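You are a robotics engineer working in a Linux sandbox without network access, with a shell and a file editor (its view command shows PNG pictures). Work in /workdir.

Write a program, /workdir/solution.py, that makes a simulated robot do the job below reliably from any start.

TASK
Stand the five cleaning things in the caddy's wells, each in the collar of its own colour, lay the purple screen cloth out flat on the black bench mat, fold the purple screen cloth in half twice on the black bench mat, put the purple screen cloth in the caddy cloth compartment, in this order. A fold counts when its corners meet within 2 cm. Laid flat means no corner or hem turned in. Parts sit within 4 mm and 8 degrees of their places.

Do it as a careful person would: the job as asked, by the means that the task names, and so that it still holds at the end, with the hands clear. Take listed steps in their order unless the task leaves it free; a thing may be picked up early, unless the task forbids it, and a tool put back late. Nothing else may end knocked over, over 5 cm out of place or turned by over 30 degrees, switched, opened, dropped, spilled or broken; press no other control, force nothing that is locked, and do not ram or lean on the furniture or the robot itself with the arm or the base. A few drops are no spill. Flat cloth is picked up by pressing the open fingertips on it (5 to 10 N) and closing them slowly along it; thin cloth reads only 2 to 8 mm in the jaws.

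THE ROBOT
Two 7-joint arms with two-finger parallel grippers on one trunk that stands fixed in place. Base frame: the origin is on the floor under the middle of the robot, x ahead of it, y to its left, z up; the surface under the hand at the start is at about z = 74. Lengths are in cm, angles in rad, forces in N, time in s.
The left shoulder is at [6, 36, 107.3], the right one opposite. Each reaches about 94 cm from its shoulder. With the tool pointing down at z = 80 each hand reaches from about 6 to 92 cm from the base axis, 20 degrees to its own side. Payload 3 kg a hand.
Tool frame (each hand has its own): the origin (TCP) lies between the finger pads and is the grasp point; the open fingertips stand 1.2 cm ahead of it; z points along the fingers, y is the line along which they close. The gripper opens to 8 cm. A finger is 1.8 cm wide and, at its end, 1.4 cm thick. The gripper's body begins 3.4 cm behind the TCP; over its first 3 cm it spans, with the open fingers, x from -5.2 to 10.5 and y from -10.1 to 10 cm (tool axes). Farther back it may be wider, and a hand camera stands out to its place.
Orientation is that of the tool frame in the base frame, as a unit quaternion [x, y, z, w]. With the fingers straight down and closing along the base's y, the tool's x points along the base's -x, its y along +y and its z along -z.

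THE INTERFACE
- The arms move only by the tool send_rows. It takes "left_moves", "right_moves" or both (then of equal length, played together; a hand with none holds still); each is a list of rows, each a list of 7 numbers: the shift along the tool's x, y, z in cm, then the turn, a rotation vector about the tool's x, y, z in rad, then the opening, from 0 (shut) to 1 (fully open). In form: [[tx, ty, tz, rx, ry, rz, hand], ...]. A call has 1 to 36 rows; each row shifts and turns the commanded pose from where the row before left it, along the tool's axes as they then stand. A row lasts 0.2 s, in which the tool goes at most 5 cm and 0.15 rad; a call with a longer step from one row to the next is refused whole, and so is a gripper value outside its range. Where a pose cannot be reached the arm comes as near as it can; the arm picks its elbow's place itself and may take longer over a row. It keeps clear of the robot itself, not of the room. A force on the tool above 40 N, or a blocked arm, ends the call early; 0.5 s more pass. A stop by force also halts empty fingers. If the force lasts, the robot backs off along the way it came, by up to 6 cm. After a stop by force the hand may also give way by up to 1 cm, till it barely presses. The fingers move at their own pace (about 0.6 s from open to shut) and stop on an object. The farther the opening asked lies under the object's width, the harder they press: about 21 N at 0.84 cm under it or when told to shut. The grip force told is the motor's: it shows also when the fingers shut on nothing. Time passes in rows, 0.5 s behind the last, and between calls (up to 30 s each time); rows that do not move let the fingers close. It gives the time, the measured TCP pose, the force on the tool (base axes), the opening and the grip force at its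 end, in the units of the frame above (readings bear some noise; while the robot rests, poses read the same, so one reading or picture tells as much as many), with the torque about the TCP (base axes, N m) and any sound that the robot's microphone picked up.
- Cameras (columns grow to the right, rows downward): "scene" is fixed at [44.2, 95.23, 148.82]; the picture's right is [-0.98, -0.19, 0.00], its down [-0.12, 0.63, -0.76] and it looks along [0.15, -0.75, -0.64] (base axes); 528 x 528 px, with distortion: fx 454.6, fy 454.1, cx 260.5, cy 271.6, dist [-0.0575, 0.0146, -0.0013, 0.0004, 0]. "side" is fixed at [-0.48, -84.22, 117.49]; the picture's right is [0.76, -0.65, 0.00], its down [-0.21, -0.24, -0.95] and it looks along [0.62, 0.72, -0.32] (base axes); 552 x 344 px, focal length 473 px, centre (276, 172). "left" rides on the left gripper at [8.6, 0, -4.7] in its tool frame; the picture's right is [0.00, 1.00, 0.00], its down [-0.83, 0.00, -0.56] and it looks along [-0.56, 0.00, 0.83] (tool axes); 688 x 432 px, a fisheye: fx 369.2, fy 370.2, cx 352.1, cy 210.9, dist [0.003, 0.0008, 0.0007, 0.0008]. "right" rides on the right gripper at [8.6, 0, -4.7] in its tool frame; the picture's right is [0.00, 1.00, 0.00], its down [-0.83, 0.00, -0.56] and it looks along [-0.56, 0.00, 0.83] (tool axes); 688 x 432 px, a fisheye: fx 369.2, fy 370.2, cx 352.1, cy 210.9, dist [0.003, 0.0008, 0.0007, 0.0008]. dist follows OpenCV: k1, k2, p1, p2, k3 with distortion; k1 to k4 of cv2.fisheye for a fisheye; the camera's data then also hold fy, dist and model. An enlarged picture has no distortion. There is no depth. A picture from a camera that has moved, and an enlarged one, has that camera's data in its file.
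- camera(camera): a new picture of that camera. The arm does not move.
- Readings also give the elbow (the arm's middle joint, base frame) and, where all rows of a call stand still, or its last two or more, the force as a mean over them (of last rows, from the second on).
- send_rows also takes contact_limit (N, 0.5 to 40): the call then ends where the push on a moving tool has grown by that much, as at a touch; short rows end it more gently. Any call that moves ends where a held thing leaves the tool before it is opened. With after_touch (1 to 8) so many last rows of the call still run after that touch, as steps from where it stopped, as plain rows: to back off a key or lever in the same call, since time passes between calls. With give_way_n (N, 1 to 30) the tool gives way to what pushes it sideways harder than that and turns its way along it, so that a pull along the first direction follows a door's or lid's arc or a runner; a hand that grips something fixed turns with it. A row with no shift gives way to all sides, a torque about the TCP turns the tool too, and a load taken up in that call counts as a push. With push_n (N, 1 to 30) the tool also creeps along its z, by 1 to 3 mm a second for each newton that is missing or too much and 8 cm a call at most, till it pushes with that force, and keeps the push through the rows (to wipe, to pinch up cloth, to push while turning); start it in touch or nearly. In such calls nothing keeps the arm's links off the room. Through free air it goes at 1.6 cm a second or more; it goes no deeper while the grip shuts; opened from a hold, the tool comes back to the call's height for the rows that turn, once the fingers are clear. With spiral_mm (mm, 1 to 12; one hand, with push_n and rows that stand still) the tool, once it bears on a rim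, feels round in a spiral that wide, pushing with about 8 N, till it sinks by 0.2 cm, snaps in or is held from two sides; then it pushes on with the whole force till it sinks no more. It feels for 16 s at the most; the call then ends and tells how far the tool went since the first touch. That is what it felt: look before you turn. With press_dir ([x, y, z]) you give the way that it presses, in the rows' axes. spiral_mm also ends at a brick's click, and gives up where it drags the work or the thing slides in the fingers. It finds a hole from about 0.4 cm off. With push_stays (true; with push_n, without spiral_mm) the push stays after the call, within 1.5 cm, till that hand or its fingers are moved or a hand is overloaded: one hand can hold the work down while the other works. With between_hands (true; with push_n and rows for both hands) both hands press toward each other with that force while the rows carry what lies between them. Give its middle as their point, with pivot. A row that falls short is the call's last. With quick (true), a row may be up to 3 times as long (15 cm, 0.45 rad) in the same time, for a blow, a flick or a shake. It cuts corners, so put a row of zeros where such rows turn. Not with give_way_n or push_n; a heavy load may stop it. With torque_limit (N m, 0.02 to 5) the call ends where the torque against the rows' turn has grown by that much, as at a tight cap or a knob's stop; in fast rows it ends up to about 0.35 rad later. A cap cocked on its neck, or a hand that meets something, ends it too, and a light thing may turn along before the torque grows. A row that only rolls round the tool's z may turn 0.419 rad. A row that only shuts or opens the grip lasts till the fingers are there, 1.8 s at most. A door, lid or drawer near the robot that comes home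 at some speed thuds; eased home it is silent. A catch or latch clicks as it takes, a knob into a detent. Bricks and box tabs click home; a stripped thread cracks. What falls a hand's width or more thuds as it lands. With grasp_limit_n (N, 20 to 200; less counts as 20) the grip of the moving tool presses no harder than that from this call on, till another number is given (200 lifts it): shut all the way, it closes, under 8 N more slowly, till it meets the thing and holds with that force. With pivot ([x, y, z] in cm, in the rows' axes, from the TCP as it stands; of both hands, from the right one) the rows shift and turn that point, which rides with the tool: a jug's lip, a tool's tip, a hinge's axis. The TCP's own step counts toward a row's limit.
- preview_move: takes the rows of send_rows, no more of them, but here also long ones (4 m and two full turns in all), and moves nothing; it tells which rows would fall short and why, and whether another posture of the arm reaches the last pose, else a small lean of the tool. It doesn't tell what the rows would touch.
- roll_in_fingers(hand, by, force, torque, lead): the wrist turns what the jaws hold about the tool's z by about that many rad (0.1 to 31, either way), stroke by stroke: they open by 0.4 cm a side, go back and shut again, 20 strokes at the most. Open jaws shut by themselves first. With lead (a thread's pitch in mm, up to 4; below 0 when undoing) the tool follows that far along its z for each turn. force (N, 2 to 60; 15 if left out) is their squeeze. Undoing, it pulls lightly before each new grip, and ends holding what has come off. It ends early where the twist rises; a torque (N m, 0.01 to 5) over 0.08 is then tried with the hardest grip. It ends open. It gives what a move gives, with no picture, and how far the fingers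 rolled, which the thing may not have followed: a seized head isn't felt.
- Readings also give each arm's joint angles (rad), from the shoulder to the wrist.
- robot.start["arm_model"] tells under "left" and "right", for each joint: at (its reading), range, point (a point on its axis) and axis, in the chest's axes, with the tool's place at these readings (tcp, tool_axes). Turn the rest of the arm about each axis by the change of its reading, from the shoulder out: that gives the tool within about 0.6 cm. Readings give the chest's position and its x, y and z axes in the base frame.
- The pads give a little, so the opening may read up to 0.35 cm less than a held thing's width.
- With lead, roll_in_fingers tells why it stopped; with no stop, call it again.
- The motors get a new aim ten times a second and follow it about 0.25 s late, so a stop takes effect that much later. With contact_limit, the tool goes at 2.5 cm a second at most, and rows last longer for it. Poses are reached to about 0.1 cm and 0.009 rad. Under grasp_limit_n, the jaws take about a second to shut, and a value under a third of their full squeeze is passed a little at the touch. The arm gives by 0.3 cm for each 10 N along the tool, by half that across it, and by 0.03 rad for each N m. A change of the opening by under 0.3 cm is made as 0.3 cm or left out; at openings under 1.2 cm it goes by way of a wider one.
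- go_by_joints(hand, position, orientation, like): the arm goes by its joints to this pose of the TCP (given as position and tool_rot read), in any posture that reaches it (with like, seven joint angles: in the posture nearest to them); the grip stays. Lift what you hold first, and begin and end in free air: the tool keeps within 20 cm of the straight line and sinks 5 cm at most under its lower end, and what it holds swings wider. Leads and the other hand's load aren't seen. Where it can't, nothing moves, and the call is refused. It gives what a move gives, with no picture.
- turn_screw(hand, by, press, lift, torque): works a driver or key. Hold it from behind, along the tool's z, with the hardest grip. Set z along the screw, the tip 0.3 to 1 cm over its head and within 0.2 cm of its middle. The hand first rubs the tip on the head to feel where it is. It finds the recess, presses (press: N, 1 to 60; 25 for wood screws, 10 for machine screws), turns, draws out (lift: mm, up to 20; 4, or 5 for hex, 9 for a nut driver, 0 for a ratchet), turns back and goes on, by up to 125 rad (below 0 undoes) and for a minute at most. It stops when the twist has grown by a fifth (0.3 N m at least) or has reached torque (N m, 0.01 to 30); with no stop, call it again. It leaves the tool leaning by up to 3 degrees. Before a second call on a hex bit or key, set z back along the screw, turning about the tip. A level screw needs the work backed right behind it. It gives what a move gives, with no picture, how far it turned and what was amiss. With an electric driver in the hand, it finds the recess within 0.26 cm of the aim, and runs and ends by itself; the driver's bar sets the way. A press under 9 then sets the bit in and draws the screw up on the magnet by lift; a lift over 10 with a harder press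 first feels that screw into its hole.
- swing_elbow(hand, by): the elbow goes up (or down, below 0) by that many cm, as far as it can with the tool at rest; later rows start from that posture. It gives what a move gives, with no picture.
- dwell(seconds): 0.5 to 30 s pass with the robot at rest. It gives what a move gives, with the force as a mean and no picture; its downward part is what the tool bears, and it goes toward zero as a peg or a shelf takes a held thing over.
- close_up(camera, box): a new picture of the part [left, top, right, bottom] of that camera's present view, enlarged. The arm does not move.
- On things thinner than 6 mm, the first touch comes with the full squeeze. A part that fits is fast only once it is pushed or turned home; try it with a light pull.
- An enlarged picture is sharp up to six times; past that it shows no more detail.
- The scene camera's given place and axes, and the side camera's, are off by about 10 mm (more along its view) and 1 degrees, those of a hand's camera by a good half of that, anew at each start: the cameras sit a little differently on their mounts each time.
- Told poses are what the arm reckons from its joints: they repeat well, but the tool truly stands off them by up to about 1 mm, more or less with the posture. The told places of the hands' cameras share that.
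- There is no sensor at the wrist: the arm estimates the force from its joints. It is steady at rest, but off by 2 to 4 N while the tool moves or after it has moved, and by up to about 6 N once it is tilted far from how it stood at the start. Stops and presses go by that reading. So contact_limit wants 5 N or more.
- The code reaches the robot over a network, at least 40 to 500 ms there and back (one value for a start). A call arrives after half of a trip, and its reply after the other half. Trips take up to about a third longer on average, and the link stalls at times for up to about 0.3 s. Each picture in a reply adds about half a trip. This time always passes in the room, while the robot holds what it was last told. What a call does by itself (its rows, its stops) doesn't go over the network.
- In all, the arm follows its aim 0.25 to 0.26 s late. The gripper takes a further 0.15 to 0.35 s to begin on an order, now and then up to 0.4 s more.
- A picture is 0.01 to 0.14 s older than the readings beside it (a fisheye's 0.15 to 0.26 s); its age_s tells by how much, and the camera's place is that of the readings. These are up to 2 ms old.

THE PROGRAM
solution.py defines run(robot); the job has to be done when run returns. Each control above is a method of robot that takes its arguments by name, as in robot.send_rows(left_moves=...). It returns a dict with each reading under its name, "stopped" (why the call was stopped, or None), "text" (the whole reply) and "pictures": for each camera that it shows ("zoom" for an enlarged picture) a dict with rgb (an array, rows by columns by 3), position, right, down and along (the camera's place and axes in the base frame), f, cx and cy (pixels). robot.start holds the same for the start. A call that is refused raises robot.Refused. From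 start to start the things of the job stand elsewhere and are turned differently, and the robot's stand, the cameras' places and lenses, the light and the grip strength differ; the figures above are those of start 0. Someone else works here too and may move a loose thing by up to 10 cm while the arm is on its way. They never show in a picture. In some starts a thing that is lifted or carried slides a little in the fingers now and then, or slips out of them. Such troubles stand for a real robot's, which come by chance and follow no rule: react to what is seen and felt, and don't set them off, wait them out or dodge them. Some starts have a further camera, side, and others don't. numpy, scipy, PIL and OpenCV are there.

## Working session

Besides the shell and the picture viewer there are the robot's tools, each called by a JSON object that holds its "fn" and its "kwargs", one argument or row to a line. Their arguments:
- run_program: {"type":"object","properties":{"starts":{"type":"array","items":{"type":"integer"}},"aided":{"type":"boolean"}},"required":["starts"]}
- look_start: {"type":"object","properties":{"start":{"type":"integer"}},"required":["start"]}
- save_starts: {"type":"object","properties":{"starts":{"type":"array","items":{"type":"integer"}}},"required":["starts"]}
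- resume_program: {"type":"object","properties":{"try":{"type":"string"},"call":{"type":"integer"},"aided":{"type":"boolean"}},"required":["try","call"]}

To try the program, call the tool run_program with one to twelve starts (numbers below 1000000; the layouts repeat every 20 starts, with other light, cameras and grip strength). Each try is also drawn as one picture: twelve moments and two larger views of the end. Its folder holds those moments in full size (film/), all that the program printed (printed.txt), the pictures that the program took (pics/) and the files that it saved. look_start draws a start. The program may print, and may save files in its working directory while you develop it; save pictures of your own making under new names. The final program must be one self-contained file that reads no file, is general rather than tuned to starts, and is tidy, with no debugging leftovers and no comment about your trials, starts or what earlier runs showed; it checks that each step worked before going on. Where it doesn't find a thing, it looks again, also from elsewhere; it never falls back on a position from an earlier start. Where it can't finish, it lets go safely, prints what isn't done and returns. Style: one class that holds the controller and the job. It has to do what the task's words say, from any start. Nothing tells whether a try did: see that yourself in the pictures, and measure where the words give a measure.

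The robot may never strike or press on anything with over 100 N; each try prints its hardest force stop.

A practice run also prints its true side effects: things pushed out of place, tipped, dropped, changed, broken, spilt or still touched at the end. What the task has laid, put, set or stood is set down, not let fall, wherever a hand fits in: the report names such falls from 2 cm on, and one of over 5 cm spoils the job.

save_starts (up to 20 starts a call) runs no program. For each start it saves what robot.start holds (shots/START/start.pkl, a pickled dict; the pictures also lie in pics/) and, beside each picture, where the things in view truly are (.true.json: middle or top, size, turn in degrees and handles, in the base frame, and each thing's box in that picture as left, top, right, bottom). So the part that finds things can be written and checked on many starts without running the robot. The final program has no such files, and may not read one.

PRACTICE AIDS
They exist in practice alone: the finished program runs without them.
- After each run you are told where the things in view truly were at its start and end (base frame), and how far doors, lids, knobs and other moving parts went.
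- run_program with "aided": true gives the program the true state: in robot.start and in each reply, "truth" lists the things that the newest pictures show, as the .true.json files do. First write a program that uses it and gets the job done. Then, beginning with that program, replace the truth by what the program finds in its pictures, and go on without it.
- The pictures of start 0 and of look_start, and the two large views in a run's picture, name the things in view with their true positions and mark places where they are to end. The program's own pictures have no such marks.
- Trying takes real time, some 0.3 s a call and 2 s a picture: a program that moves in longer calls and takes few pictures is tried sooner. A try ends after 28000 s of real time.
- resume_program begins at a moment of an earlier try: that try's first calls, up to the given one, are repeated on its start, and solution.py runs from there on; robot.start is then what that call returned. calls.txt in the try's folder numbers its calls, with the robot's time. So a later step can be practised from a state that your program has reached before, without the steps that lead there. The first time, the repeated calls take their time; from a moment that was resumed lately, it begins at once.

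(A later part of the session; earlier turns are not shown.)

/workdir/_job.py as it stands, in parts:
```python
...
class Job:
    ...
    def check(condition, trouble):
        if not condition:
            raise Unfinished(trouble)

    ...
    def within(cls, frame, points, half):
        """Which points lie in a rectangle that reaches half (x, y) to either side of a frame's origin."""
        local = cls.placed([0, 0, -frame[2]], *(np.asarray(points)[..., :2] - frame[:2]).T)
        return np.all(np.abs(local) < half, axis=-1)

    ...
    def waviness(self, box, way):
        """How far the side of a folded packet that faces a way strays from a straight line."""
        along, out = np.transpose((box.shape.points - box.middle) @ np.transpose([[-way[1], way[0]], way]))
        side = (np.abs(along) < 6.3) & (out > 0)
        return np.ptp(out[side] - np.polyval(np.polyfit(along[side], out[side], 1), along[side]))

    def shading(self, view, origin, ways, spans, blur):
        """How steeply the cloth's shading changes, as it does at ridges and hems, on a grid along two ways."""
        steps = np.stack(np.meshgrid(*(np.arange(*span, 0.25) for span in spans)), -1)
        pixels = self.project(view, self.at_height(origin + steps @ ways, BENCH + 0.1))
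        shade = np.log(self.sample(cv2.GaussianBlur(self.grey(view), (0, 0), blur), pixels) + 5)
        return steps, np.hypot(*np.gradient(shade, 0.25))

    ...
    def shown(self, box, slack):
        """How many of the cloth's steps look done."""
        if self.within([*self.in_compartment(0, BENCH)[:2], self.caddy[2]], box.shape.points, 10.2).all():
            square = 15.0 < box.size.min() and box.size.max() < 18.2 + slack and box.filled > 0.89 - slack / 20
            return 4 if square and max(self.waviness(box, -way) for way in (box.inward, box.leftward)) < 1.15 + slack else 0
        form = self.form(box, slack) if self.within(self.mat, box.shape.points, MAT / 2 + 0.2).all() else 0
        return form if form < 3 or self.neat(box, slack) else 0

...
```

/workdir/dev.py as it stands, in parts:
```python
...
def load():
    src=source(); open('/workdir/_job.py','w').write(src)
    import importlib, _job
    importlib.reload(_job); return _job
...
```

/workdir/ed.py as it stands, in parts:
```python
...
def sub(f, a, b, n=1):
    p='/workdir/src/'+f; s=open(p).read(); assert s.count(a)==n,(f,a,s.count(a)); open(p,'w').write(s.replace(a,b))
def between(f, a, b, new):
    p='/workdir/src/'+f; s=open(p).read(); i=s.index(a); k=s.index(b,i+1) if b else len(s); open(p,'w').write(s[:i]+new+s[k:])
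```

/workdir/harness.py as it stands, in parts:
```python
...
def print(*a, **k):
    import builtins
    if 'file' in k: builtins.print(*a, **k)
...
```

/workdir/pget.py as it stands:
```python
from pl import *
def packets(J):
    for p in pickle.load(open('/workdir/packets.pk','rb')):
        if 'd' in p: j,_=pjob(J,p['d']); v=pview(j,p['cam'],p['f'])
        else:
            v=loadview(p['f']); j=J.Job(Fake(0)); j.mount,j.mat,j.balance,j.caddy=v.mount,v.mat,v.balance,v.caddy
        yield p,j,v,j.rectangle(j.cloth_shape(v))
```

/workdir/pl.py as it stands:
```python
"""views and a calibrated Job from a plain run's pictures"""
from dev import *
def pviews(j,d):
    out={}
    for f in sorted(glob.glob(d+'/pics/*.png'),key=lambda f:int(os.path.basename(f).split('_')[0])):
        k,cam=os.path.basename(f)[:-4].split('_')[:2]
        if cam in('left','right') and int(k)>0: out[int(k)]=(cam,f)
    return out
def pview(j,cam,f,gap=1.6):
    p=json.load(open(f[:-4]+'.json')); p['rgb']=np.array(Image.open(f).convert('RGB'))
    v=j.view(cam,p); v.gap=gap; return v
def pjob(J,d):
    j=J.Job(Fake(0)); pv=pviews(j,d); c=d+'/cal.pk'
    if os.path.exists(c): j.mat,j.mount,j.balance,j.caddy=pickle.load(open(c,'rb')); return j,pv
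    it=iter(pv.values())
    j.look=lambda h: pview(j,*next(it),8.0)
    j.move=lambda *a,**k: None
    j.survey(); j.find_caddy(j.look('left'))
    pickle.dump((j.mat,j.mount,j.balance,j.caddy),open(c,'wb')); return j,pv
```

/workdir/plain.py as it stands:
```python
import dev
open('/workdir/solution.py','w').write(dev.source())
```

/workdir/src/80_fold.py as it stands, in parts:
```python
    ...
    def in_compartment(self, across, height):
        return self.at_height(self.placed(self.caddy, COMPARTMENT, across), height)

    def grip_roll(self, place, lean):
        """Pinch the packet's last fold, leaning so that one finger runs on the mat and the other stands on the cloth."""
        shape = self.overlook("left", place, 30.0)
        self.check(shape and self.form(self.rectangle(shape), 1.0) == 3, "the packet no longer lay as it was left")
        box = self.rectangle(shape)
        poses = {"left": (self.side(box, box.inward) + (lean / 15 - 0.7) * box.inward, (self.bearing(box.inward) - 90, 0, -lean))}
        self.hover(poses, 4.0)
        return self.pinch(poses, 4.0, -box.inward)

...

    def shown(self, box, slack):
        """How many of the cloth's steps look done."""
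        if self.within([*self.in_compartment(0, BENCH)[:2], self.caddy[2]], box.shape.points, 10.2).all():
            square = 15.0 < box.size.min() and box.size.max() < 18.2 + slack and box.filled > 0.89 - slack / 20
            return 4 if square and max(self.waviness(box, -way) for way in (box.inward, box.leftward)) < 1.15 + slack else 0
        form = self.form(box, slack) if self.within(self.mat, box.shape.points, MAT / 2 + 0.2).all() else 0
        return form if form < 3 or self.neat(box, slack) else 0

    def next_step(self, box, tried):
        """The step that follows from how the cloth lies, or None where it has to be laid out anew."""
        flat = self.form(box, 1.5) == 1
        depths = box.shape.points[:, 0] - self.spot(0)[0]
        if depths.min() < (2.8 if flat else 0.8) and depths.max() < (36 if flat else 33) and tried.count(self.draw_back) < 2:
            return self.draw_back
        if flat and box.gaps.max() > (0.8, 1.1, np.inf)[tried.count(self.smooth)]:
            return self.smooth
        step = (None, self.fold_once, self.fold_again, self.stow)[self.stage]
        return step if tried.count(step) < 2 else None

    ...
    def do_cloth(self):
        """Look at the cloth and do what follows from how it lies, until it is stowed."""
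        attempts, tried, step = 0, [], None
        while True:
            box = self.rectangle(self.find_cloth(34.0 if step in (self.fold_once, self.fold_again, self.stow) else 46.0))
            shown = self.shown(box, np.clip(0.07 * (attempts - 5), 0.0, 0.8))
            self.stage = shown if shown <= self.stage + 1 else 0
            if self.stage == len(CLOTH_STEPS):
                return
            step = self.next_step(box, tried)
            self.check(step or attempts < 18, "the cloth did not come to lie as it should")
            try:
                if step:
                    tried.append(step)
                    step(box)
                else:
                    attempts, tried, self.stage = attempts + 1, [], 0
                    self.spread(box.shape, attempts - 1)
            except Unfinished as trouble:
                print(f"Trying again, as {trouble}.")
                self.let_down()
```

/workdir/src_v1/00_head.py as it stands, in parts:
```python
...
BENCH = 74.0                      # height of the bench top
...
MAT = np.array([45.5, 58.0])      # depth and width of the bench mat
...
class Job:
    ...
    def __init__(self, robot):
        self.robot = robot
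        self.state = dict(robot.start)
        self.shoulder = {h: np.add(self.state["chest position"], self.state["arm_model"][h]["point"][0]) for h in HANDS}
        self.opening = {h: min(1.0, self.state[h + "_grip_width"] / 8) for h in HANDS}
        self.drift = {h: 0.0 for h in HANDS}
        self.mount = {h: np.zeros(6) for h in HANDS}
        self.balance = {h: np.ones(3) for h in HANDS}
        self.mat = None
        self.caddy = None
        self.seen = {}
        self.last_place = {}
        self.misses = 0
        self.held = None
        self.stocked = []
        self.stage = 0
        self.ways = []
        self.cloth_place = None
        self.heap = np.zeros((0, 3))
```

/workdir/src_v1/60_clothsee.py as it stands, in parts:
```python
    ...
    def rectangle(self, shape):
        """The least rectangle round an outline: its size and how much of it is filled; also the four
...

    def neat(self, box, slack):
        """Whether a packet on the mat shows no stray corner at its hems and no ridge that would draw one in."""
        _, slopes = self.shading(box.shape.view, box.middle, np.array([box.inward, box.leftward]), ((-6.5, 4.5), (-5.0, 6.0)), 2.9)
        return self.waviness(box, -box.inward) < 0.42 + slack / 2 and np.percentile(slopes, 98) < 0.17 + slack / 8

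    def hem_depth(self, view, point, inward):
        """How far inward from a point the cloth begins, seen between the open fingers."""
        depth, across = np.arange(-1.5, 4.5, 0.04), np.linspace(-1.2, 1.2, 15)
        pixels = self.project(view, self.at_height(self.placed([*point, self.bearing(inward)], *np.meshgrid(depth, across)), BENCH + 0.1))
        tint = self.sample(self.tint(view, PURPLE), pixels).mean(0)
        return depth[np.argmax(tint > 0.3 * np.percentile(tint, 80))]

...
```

```bash
cd /workdir && cat > ev1.py <<'EOF'
from pget import *
J=load()
rows=[]
for p,j,v,b in packets(J):
    ways=np.array([b.inward,b.leftward])
    def ridge(origin,spans,blur,share):
        steps,sl=j.shading(v,origin,ways,spans,blur)
        ins=J.cdist((origin+steps@ways).reshape(-1,2),b.shape.points).min(1)>0.6
        return np.percentile(sl.ravel()[ins],share)
    rows.append((p['tag'],p['stowed'],p['spread'],p['dz'],ridge(b.tips[1],((0.7,4.5),)*2,1.5,95),ridge(b.middle,((-6.2,6.2),)*2,1.5,98),b.size.max(),b.size.min(),b.filled,max(j.waviness(b,-w) for w in ways),j.shown(b,0.0), v.origin[2]))
pickle.dump(rows,open('ev1.pk','wb'))
print('STOWED')
for r in sorted([r for r in rows if r[1]],key=lambda r:-r[2]): print(r[0],*[f'{x:.2f}' for x in r[2:]])
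EOF
python3 ev1.py
```

```text
STOWED
58/173/296l 6.86 3.00 0.35 0.11 18.97 18.97 0.74 2.56 0.00 108.07
58/167/305l 5.38 0.80 0.34 0.18 19.24 17.20 0.84 0.81 0.00 108.07
57/158/432l 5.31 0.30 0.08 0.09 17.84 16.20 0.91 1.41 0.00 108.15
58/160/368l 4.34 1.20 0.60 0.25 18.95 17.78 0.86 1.06 0.00 108.04
60/286/240l 2.85 0.30 0.08 0.15 17.46 16.40 0.92 0.36 4.00 108.03
58/175/309l 2.50 0.40 0.08 0.10 16.60 16.40 0.96 0.36 4.00 108.16
60/296/164l 2.46 0.80 0.14 0.09 18.95 16.64 0.90 1.19 0.00 108.09
58/179/563l 2.41 1.30 0.07 0.14 17.69 16.73 0.88 1.14 0.00 107.40
57/149/541l 1.98 0.60 0.07 0.26 16.52 16.45 0.94 0.54 4.00 108.02
57/154/315l 1.86 0.50 1.04 0.08 17.93 17.09 0.90 1.30 0.00 108.04
57/129/412l 1.82 0.60 0.08 0.09 17.77 16.11 0.94 0.20 4.00 108.06
57/120/543l 1.81 0.60 0.07 0.08 17.68 16.60 0.92 0.40 4.00 108.05
58/172/432l 1.77 0.80 0.15 0.14 18.12 16.94 0.90 1.19 0.00 107.26
58/173/518l 1.68 0.80 0.06 0.07 16.64 16.45 0.96 0.19 4.00 107.97
57/124/465l 1.63 0.40 0.14 0.14 16.59 16.55 0.96 0.31 4.00 108.14
63/402/162l 1.60 0.50 0.16 0.17 17.01 16.39 0.93 0.33 4.00 107.98
62/327/166l 1.51 0.40 0.62 0.09 18.41 16.32 0.91 2.17 0.00 108.04
63/410/218l 1.50 1.10 0.06 0.11 16.79 16.47 0.93 0.45 4.00 107.39
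57/154/453l 1.50 0.30 0.08 0.10 17.07 16.72 0.94 0.34 4.00 108.05
58/178/344l 1.37 0.40 0.07 0.10 17.43 16.25 0.93 0.86 4.00 108.08
63/407/157l 1.36 0.50 0.11 0.09 16.81 16.61 0.94 0.81 4.00 108.10
63/413/153l 1.36 0.40 0.06 0.09 16.63 16.55 0.94 0.72 4.00 107.95
62/332/155l 1.34 0.30 0.08 0.11 16.73 16.57 0.93 1.05 4.00 107.34
63/405/158l 1.32 0.20 0.08 0.09 16.66 16.40 0.96 0.34 4.00 108.04
58/164/331l 1.17 0.30 0.10 0.08 16.89 16.74 0.94 0.20 4.00 108.07
57/147/375l 1.17 0.60 0.10 0.14 16.60 16.40 0.94 0.85 4.00 108.11
63/404/186l 1.14 0.70 0.07 0.07 17.00 16.60 0.94 0.74 4.00 108.06
63/412/158l 1.14 0.30 0.07 0.09 16.60 16.58 0.95 0.47 4.00 108.19
62/374/158l 1.08 0.40 0.06 0.08 16.85 16.82 0.94 0.62 4.00 108.01
58/177/302l 1.05 0.60 0.08 0.09 16.76 16.44 0.95 0.37 4.00 108.14
57/134/412l 1.03 0.30 0.06 0.08 17.04 16.50 0.94 0.49 4.00 108.13
57/127/386l 1.00 0.60 0.06 0.07 16.79 16.60 0.96 0.22 4.00 107.97
63/401/162l 0.97 0.30 0.06 0.09 16.75 16.43 0.92 0.71 4.00 107.96
58/167/518l 0.93 0.60 0.07 0.08 16.52 16.46 0.96 0.25 4.00 108.11
57/144/358l 0.85 0.50 0.06 0.08 16.53 16.49 0.96 0.46 4.00 108.08
63/409/160l 0.85 0.20 0.09 0.08 16.51 16.41 0.97 0.21 4.00 108.06
63/400/203l 0.81 0.20 0.08 0.07 16.79 16.40 0.97 0.21 4.00 108.12
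63/403/156l 0.75 0.40 0.07 0.13 16.88 16.43 0.93 0.92 4.00 107.30
62/321/154l 0.73 0.30 0.06 0.07 16.68 16.61 0.94 0.47 4.00 108.13
63/414/215l 0.67 0.40 0.05 0.07 16.70 16.44 0.95 0.42 4.00 107.89
64/1000/388l -1.00 -1.00 0.06 0.08 17.01 16.49 0.92 0.43 4.00 108.08
64/1001/411l -1.00 -1.00 0.08 0.10 17.05 16.41 0.93 0.39 4.00 107.98
64/1003/358l -1.00 -1.00 0.06 0.13 16.59 16.57 0.93 0.94 4.00 107.29
64/1005/375l -1.00 -1.00 0.06 0.08 16.82 16.53 0.93 0.20 4.00 107.98
64/1006/450l -1.00 -1.00 0.07 0.09 16.80 16.40 0.95 0.59 4.00 107.98
64/1008/365l -1.00 -1.00 0.10 0.08 16.68 16.65 0.96 0.19 4.00 108.00
64/1011/491l -1.00 -1.00 0.06 0.12 16.52 16.39 0.94 0.38 4.00 108.09
64/1015/361l -1.00 -1.00 0.47 0.08 17.62 16.52 0.93 0.98 0.00 108.08
64/1015/533l -1.00 -1.00 0.10 0.09 16.92 16.56 0.96 0.18 4.00 108.01
64/1016/339l -1.00 -1.00 0.09 0.09 18.42 16.77 0.88 1.19 0.00 108.10
64/1016/565l -1.00 -1.00 0.07 0.09 16.66 16.45 0.95 0.39 4.00 108.07
64/1017/419l -1.00 -1.00 0.06 0.09 16.64 16.48 0.96 0.38 4.00 108.00
64/1018/346l -1.00 -1.00 0.07 0.09 17.38 16.29 0.95 0.21 4.00 108.00
64/1019/502l -1.00 -1.00 0.08 0.11 18.20 17.21 0.88 2.03 0.00 107.25
64/1019/800l -1.00 -1.00 0.51 0.35 16.80 16.60 0.94 0.56 4.00 107.21
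```

```bash
cd /workdir && cat > ev2.py <<'EOF'
from pget import *
J=load()
rows=[]
for p,j,v,b in packets(J):
    ways=np.array([b.inward,b.leftward])
    def ridge(origin,ways,spans,blur,share):
        steps,sl=j.shading(v,origin,ways,spans,blur)
        ins=J.cdist((origin+steps@ways).reshape(-1,2),b.shape.points).min(1)>0.6
        return np.percentile(sl.ravel()[ins],share)
    c=ridge(b.tips[3],ways*[[-1],[1]],((0.7,4.5),)*2,1.5,95) if p['stowed'] else ridge(b.tips[1],ways,((0.7,4.5),)*2,1.5,95)
    rows.append((p['tag'],p['stowed'],p['spread'],p['dz'],c,j.shown(b,0.0)))
for st in (0,1):
  print('stowed' if st else 'mat')
  for r in sorted([r for r in rows if r[1]==st and r[5]>0],key=lambda r:-r[4])[:22]: print(r[0],*[f'{x:.2f}' for x in r[2:]])
  print(sum(r[1]==st and r[5]>0 for r in rows), 'accepted bad:',[(r[0],round(r[2],2),round(r[3],2),round(r[4],2)) for r in rows if r[1]==st and r[5]>0 and r[2]>1.9])
EOF
python3 ev2.py
```

```text
mat
64/1000/375l -1.00 -1.00 0.29 3.00
64/1000/368r -1.00 -1.00 0.23 3.00
64/1001/398l -1.00 -1.00 0.21 3.00
58/164/312r 1.39 0.30 0.20 3.00
64/1005/355r -1.00 -1.00 0.18 3.00
58/164/318l 1.39 0.30 0.16 3.00
64/1001/392r -1.00 -1.00 0.15 3.00
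58/167/286r 1.70 0.40 0.14 3.00
58/179/546r 1.68 1.40 0.13 3.00
64/1019/787l -1.00 -1.00 0.13 3.00
60/286/222r 2.50 0.30 0.13 3.00
58/179/551l 1.68 1.40 0.13 3.00
58/160/348r 2.34 1.00 0.12 3.00
58/174/638r 1.26 0.60 0.12 3.00
64/1016/552l -1.00 -1.00 0.12 3.00
64/1019/489l -1.00 -1.00 0.12 3.00
64/1016/544r -1.00 -1.00 0.12 3.00
60/286/228l 2.50 0.30 0.11 3.00
63/412/145l 1.00 0.20 0.11 3.00
62/332/142l 1.22 0.20 0.10 3.00
64/1019/483r -1.00 -1.00 0.10 3.00
64/1005/361l -1.00 -1.00 0.10 3.00
105 accepted bad: [('58/160/348r', np.float64(2.34), np.float64(1.0), np.float32(0.12)), ('58/160/355l', np.float64(2.34), np.float64(1.0), np.float32(0.1)), ('58/175/289r', np.float64(2.08), np.float64(0.5), np.float32(0.1)), ('60/286/222r', np.float64(2.5), np.float64(0.3), np.float32(0.13)), ('60/286/228l', np.float64(2.5), np.float64(0.3), np.float32(0.11)), ('63/402/143r', np.float64(1.94), np.float64(0.6), np.float32(0.07)), ('63/402/150l', np.float64(1.94), np.float64(0.6), np.float32(0.09))]
stowed
58/164/331l 1.17 0.30 0.19 4.00
64/1000/388l -1.00 -1.00 0.17 4.00
57/154/453l 1.50 0.30 0.16 4.00
57/134/412l 1.03 0.30 0.14 4.00
64/1018/346l -1.00 -1.00 0.13 4.00
57/120/543l 1.81 0.60 0.13 4.00
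63/404/186l 1.14 0.70 0.12 4.00
58/178/344l 1.37 0.40 0.12 4.00
64/1001/411l -1.00 -1.00 0.11 4.00
63/403/156l 0.75 0.40 0.11 4.00
57/129/412l 1.82 0.60 0.11 4.00
57/149/541l 1.98 0.60 0.10 4.00
63/410/218l 1.50 1.10 0.10 4.00
64/1019/800l -1.00 -1.00 0.10 4.00
58/173/518l 1.68 0.80 0.09 4.00
64/1003/358l -1.00 -1.00 0.09 4.00
64/1005/375l -1.00 -1.00 0.09 4.00
64/1016/565l -1.00 -1.00 0.09 4.00
57/147/375l 1.17 0.60 0.09 4.00
63/405/158l 1.32 0.20 0.09 4.00
64/1006/450l -1.00 -1.00 0.08 4.00
64/1017/419l -1.00 -1.00 0.08 4.00
43 accepted bad: [('57/149/541l', np.float64(1.98), np.float64(0.6), np.float32(0.1)), ('58/175/309l', np.float64(2.5), np.float64(0.4), np.float32(0.08)), ('60/286/240l', np.float64(2.85), np.float64(0.3), np.float32(0.05))]
```

```bash
cd /workdir && cat exp11.py; cat exp10.py; cat dev.py; cat src/20_motion.py
```

```text
def run(robot):
    j = Dev(robot); j.cap = 9999; j.restore('062_start320/v137_right')
    def measure(tag):
        box = j.rectangle(j.overlook('right', np.array([62.8, -1.6]), 46.0))
        c = np.array(j.truth('purple')['own_corners']); k = np.argmin(np.linalg.norm(c[:, :2] - box.tips[3], axis=1))
        j.log('M', tag, c[k], 'in', np.linalg.norm(c[k, :2] - box.tips[3]))
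        j.overlook('right', box.tips[3] + [-4, 4], 22.0)
        return box
    try:
        box = measure('start'); hand = 'right'
        for d, gap in ((3.3, 2.6), (2.7, 2.0), (4.2, 3.5)):
            tip = box.tips[3]; out = j.unit(tip - box.middle)
            yaw = j.easy_yaw(hand, tip, j.bearing(out) + 90, 180)
            end, stance = j.pose_at(hand, j.at_height(tip - d * out, BENCH + TIP + 0.4), yaw)
            start = end - 4.0 * j.at_height(out, 0.0)
            j.travel(hand, start + 3 * UP, stance, gap / 8)
            j.move(step=0.4, rest=2, options={"contact_limit": 8}, **{hand: [(start,), (end,)]})
            j.send({hand: [[0.0] * 6 + [gap / 8]] * 2}, push_n=PRESS); j.look(hand)
            j.gather([hand], gap, (0, 0)); j.look(hand); j.log('pinch', j.width(hand))
            j.go(hand, j.position(hand) + 0.8 * UP, step=0.4)
            j.release(hand, gap=gap)
            box = measure(f'{d} {gap}')
    except Exception as e:
        j.log(tb())
    j.log('END')
def run(robot):
    j = Dev(robot); n = j.N = startno(); j.cap = 760
    try:
        j.survey(); j.locate_caddy(); j.cloth_place = j.on_mat(-3, -41)
        j.do_cloth(); j.log('DONE')
    except Exception as e:
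        j.log(tb())
    j.log('END')
import sys, glob, pickle, json, time, numpy as np
def source(): return ''.join(open(f).read() for f in sorted(glob.glob('/workdir/src/*.py')))
def load():
    src=source(); open('/workdir/_job.py','w').write(src)
    import importlib, _job
    importlib.reload(_job); return _job
class Fake:
    def __init__(s,i): s.start=pickle.load(open(f'/workdir/shots/{i}/start.pkl','rb'))
def truth0(i):
    d={}
    for f in glob.glob(f'/workdir/shots/{i}/pics/*.true.json'):
        for o in json.load(open(f))['things']: d[o['name']]=o
    return d
def build(exp):
    open('/workdir/solution.py','w').write(source().split('\ndef run(robot)')[0]+open('/workdir/harness.py').read()+'\n'+open(exp).read())
from types import SimpleNamespace
import cv2, os
from PIL import Image
def loadview(path):
    d=pickle.load(open(path,'rb'))
    if d.get('png') is not None: d['rgb']=cv2.imdecode(d['png'],cv2.IMREAD_COLOR)
    d.setdefault('gap',8.0)
    return SimpleNamespace(**d)
def runs(n=None):
    al=sorted(glob.glob('/workdir/runs/*'))
    n=n or int(os.path.basename(al[-1])[:3])
    return sorted([d for d in al if int(os.path.basename(d)[:3])==n],key=lambda d:int(d.split('start')[-1].split('_')[0]))
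def showv(paths,cols=3,scale=0.7,out='/workdir/v/a.png'):
    from tools import sheet
    paths=[p for p in paths if os.path.exists(p)]
    sheet([loadview(p).rgb for p in paths],cols,out,scale,[p.split('start')[-1].replace('.pkl','') for p in paths])

def setup(J,d,first='c0'):
    """Job with calibration and white balance from a run's saved views"""
    i=int(d.split('start')[-1].split('_')[0]); j=J.Job(Fake(i%20)); fs=sorted(glob.glob(d+'/*.pkl'),key=os.path.getmtime)
    w=loadview(fs[-1]); j.mount=w.mount; j.mat=w.mat
    if hasattr(w,'balance'): j.balance=w.balance; j.caddy=w.caddy; return j
    for h in J.HANDS:
        view=[v for v in map(loadview,fs[:2]) if v.camera==h][0]
        grid = j.at_height(j.on_mat(*np.meshgrid(np.linspace(-20, 20, 30), np.linspace(-26, 26, 30))), 74)
        pixels = j.project(view, grid); c,r = pixels[j.clear_of_fingers(view, pixels)].astype(int).T
        n = np.median(view.rgb[r,c], axis=0); j.balance[h]=n.mean()/n
    return j
def overlay(j,v,thing,foot,axis,half=50,k=4):
    u=j.project(v,j.outline(v,thing,foot,axis)); c=u.mean(0); half=max(half,0.65*np.ptp(u,axis=0).max()); k=360/(2*half)
    M=np.array([[k,0,(half-c[0])*k],[0,k,(half-c[1])*k]])
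    im=cv2.warpAffine(v.rgb,M,(360,360),flags=cv2.INTER_CUBIC)
    p,n,f=j.trace(v,j.tint(v,thing),thing,foot,axis,0.3)
    for a,b,ok in zip(u,p,f):
        cv2.circle(im,tuple(((M@np.r_[a,1])*16).astype(int)),20,(255,255,255),-1,cv2.LINE_AA,4)
        if ok: cv2.circle(im,tuple(((M@np.r_[b,1])*16).astype(int)),20,(255,0,255),-1,cv2.LINE_AA,4)
    return im
if __name__=='__main__': build(sys.argv[1])
    # ------------------------------------------------------------------ arms

    def call(self, name, **arguments):
        try:
            reply = getattr(self.robot, name)(**arguments)
        except self.robot.Refused as refusal:
            raise Unfinished(f"the robot refused a call ({refusal})") from refusal
        self.state.update(reply)
        return reply

    def position(self, hand):
        return np.array(self.state[hand + "_position"], float)

    def orientation(self, hand):
        return Rotation.from_quat(self.state[hand + "_tool_rot"]).as_matrix()

    def width(self, hand):
        return float(self.state[hand + "_grip_width"])

    def force(self, hand):
        return np.array(self.state[hand + "_wrist_force"], float)

    def azimuth(self, hand, position):
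        return self.bearing(np.asarray(position)[:2] - self.shoulder[hand][:2])

    def stance(self, hand):
        """The tool's (yaw, pitch, roll), with the yaw counted as far as the wrist is wound."""
        axes = self.orientation(hand) @ np.diag([-1.0, 1.0, -1.0])
        yaw, pitch, roll = Rotation.from_matrix(axes).as_euler("ZYX", degrees=True)
        wound = self.azimuth(hand, self.position(hand)) + SIDE[hand] * np.degrees(self.state[hand + "_joint angles"][6])
        return np.array([wound + self.wrap(yaw - wound), -pitch, roll])

    def easy_yaw(self, hand, position, yaw, period=360.0):
        """The yaw, counted in whole periods, that is nearest to the middle of the wrist's range."""
        middle = self.azimuth(hand, position) - SIDE[hand] * 45
        return middle + self.wrap(yaw - middle, period)

    def reaches(self, hand, position, stance, margin=0.0):
        """Whether the arm is long enough for this pose and its wrist turns that far."""
        along = self.tool(*stance)[:, 2]
        flange = np.asarray(position) - 20.7 * along - self.shoulder[hand]
        ahead = flange @ along
        stretch = np.hypot(ahead, np.linalg.norm(flange - ahead * along) - 8.8)
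        wound = SIDE[hand] * (stance[0] - self.azimuth(hand, position))
        return 23.3 < stretch < 70.6 - margin and -195 < wound < 105

    def track(self, step, turn, paths):
        """Each hand's (position, stance, opening) row by row along waypoints of that form, from where it is.
        None, or an item left out, keeps the former value."""
        tracks = {h: [(self.position(h), self.stance(h), self.opening[h])] for h in HANDS}
        for k in range(max(len(path) for path in paths.values())):
            now, goal, count = {h: tracks[h][-1] for h in HANDS}, {}, 1
            for h in HANDS:
                path = paths.get(h, [(None,)])
                position, stance, opening = (*path[min(k, len(path) - 1)], None, None)[:3]
                goal[h] = (now[h][0] if position is None else np.array(position, float),
                           now[h][1] if stance is None else np.array([*stance, 0.0, 0.0][:3]),
                           now[h][2] if opening is None else float(np.clip(opening, 0, 1)))
                swing = np.abs(goal[h][1] - now[h][1])
                needed = max(np.linalg.norm(goal[h][0] - now[h][0]) / step, np.hypot(swing[1], swing[0] + swing[2]) / turn)
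                count = max(count, int(np.ceil(needed - 1e-6)))
            for h in HANDS:
                positions, stances = (np.linspace(now[h][i], goal[h][i], count + 1)[1:] for i in (0, 1))
                tracks[h] += [(position, stance, goal[h][2]) for position, stance in zip(positions, stances)]
        return tracks

    def move(self, step=3.8, turn=7.0, rest=0, options=None, **paths):
        """Lead one or both hands through waypoints; returns why the arm stopped early, or None."""
        tracks = {h: [(position, self.tool(*stance), opening) for position, stance, opening in track + track[-1:] * rest]
                  for h, track in self.track(step, turn, paths).items()}
        gaps = [cdist(*(position + HAND_BODY @ axes.T for position, axes, _ in poses)).min() for poses in zip(*tracks.values())]
        self.check(min(gaps) > min(6.0, gaps[0] - 0.3), "the hands would have met")
        done, misses = 0, 0
        while done < len(gaps) - 1:
            rows = {h: self.rows(h, tracks[h][done + 1:done + 37]) for h in paths}
            if misses > 4 or any(np.linalg.norm(r[0][:3]) > 4.95 or np.linalg.norm(r[0][3:6]) > 0.149 for r in rows.values()):
                return "out of reach"
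            if self.send(rows, **(options or {})):
                return self.state["stopped"]
            short = re.search(r"out of reach.*?row (\d+)", self.state["text"])
            done, misses = done + (int(short[1]) if short else 36), misses + bool(short)
        for hand in [] if options else paths:
            self.raise_elbow(hand)
        return None

    def rows(self, hand, poses):
        """The rows that take a hand from where it is through poses (position, axes, opening)."""
        starts = [(self.position(hand), self.orientation(hand)), *poses]
        return [[*((position - start[0]) @ start[1]).tolist(), *Rotation.from_matrix(start[1].T @ axes).as_rotvec().tolist(), opening]
                for start, (position, axes, opening) in zip(starts, poses)]

    def send(self, rows, **options):
        """Play rows for one or both hands; returns why they were stopped, or None."""
        self.opening.update({h: r[-1][6] for h, r in rows.items()})
        return self.call("send_rows", **{h + "_moves": r for h, r in rows.items()}, **options)["stopped"]

    def go(self, hand, position, stance=None, opening=None, **how):
        return self.move(**{hand: [(position, stance, opening)]}, **how)

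    def arrived(self, hand, position, stance, within):
        off = Rotation.from_matrix(self.orientation(hand).T @ self.tool(*stance)).magnitude()
        return np.linalg.norm(self.position(hand) - position) < within and off < 0.005 + within / 10

    def settle(self, hand, position, stance):
        """Close the last millimetres to a pose; returns whether the arm got there."""
        for _ in range(3):
            if not self.arrived(hand, position, stance, 0.07):
                self.go(hand, position, stance, step=1.0)
        return self.arrived(hand, position, stance, 0.2)

    def travel(self, hand, position, stance, opening=None, level=92.0):
        """Go to a pose by a way that stays above everything on the bench."""
        here = self.position(hand)
        level = max(min(here[2], position[2]), min(level, max(here[2], position[2])), 89.0)
        path = [(self.at_height(here, level),)] if here[2] < level - 0.5 else []
        path += [(self.at_height(position, max(level, position[2])), stance, opening)]
        path += [(position,)] if position[2] < level - 1e-6 else []
        return self.move(rest=1, **{hand: path})

    def repose(self, name, **arguments):
        """Ask for a change of posture, which the robot may refuse; returns whether it was made."""
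        try:
            return not self.call(name, **arguments)["stopped"]
        except Unfinished:
            return False

    def raise_elbow(self, hand):
        """Swing the elbow back up where it has drifted aside."""
        drift = abs(self.state[hand + "_joint angles"][2])
        if drift > max(0.5, self.drift[hand] + 0.25) and self.position(hand)[2] > 77.0:
            self.repose("swing_elbow", hand=hand, by=10.0)
            self.drift[hand] = abs(self.state[hand + "_joint angles"][2])
        self.drift[hand] = min(self.drift[hand], drift)

    def twist(self, hand):
        """How far the upper arm or the forearm is rolled out of the arm's plain posture."""
        angles = np.abs(self.state[hand + "_joint angles"])
        return max(angles[2], 0.7 * angles[4])

    def park(self, hand, opening=1.0):
        """Take a hand up and aside, and give its arm the plain posture."""
        place = np.array([max(self.mat[0] - 22, 42), SIDE[hand] * 40, 104.0])
        if np.linalg.norm(self.position(hand) - place) > 2:
            self.travel(hand, place, (0, 0), opening)
        if self.twist(hand) > 0.35:
            self.repose("go_by_joints", hand=hand, position=place.tolist(), orientation=[0.0, 1.0, 0.0, 0.0],
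                        like=[0.0, -0.35, 0.0, 2.5, 0.0, 1.0, 0.0])

    def use(self, hand):
        """Get an empty hand ready for work, with the other one out of its way."""
        self.park(HANDS[hand == "left"])
        if self.twist(hand) > 1.1:
            self.park(hand)
```

```bash
cd /workdir && cat > e1.py <<'EOF'
from ed import *
between('60_clothsee.py','    def neat(self, box, slack):','    def hem_depth','''    def ridges(self, box, origin, spans, blur, share):
        """The slope of shading that a share of part of a packet, well inside its outline, stays under."""
        ways = np.array([box.inward, box.leftward])
        steps, slopes = self.shading(box.shape.view, origin, ways, spans, blur)
        inside = cdist(origin + steps.reshape(-1, 2) @ ways, box.shape.points).min(1) > 0.6
        return np.percentile(slopes.ravel()[inside], share)

    def neat(self, box, slack):
        """Whether a packet on the mat shows no stray corner at its hems, no ridge that would draw one in,
        and no corner that stands up."""
        return (self.waviness(box, -box.inward) < 0.42 + slack / 2
                and self.ridges(box, box.middle, ((-6.5, 4.5), (-5.0, 6.0)), 2.9, 98) < 0.17 + slack / 8
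                and self.ridges(box, box.tips[1], [(0.7, 4.5)] * 2, 1.5, 95) < 0.145 + slack / 8)

    def tidy(self, box, slack):
        """Whether a packet in the compartment is still square, with straight hems and none of them turned back."""
        return (15.0 < box.size.min() and box.size.max() < 18.2 + slack and box.filled > 0.89 - slack / 20
                and max(self.waviness(box, -way) for way in (box.inward, box.leftward)) < 1.15 + slack
                and self.ridges(box, box.middle, [(-6.2, 6.2)] * 2, 1.5, 98) < 0.2 + slack / 8)

''')
between('80_fold.py','    def shown(self, box, slack):','    def next_step','''    def shown(self, box, slack):
        """How many of the cloth's steps look done."""
        if self.within([*self.in_compartment(0, BENCH)[:2], self.caddy[2]], box.shape.points, 10.2).all():
            return 4 if self.tidy(box, slack) else 0
        form = self.form(box, slack) if self.within(self.mat, box.shape.points, MAT / 2 + 0.2).all() else 0
        return form if form < 3 or self.neat(box, slack) else 0

''')
sub('80_fold.py','self.check(shape and self.form(self.rectangle(shape), 1.0) == 3, "the packet no longer lay as it was left")',
 'self.check(shape and self.shown(self.rectangle(shape), self.slack + 0.15) == 3, "the packet did not lie neatly")')
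sub('80_fold.py','''            shown = self.shown(box, np.clip(0.07 * (attempts - 5), 0.0, 0.8))
''','''            self.slack = np.clip(0.07 * (attempts - 5), 0.0, 0.8)
            shown = self.shown(box, self.slack)
''')
sub('00_head.py','''        self.stage = 0
''','''        self.stage = 0
        self.slack = 0.0
''')
EOF
python3 e1.py && cat > ev3.py <<'EOF'
from pget import *
J=load()
res={}
for p,j,v,b in packets(J):
    if p['stowed']: continue
    a,s,k=p['tag'].split('/')
    res.setdefault((a,s),[]).append((int(k[:-1]),k[-1],j.shown(b,0.0 if k[-1]=='r' else 0.15),j.form(b,1.0),round(p['spread'],1)))
for key,l in res.items():
    l.sort()
    for r,x in zip(l,l[1:]):
        if r[1]=='r' and x[1]=='l' and x[0]-r[0]<12 and (r[2]!=3 or x[2]!=3): print(key,r,x)
print(sum(1 for l in res.values() for r,x in zip(l,l[1:]) if r[1]=='r' and x[1]=='l' and x[0]-r[0]<12))
EOF
python3 ev3.py
```

```text
('57', '124') (446, 'r', 0, 3, np.float64(1.9)) (452, 'l', 3, 3, np.float64(1.9))
('57', '149') (522, 'r', 0, 3, np.float64(3.9)) (528, 'l', 0, 3, np.float64(3.9))
('57', '158') (413, 'r', 0, 3, np.float64(4.7)) (419, 'l', 0, 3, np.float64(4.7))
('58', '164') (312, 'r', 0, 3, np.float64(1.4)) (318, 'l', 3, 3, np.float64(1.4))
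('60', '296') (136, 'r', 0, 3, np.float64(2.2)) (141, 'l', 3, 3, np.float64(2.2))
('64', '1000') (368, 'r', 0, 3, -1) (375, 'l', 0, 3, -1)
('64', '1001') (392, 'r', 0, 3, -1) (398, 'l', 0, 3, -1)
('64', '1005') (355, 'r', 0, 3, -1) (361, 'l', 3, 3, -1)
56
```

```bash
cd /workdir && python3 plain.py && python3 -c "import ast;ast.parse(open('solution.py').read())" && cp -r src src_v2 && wc -l solution.py
```

```text
1630 solution.py
```

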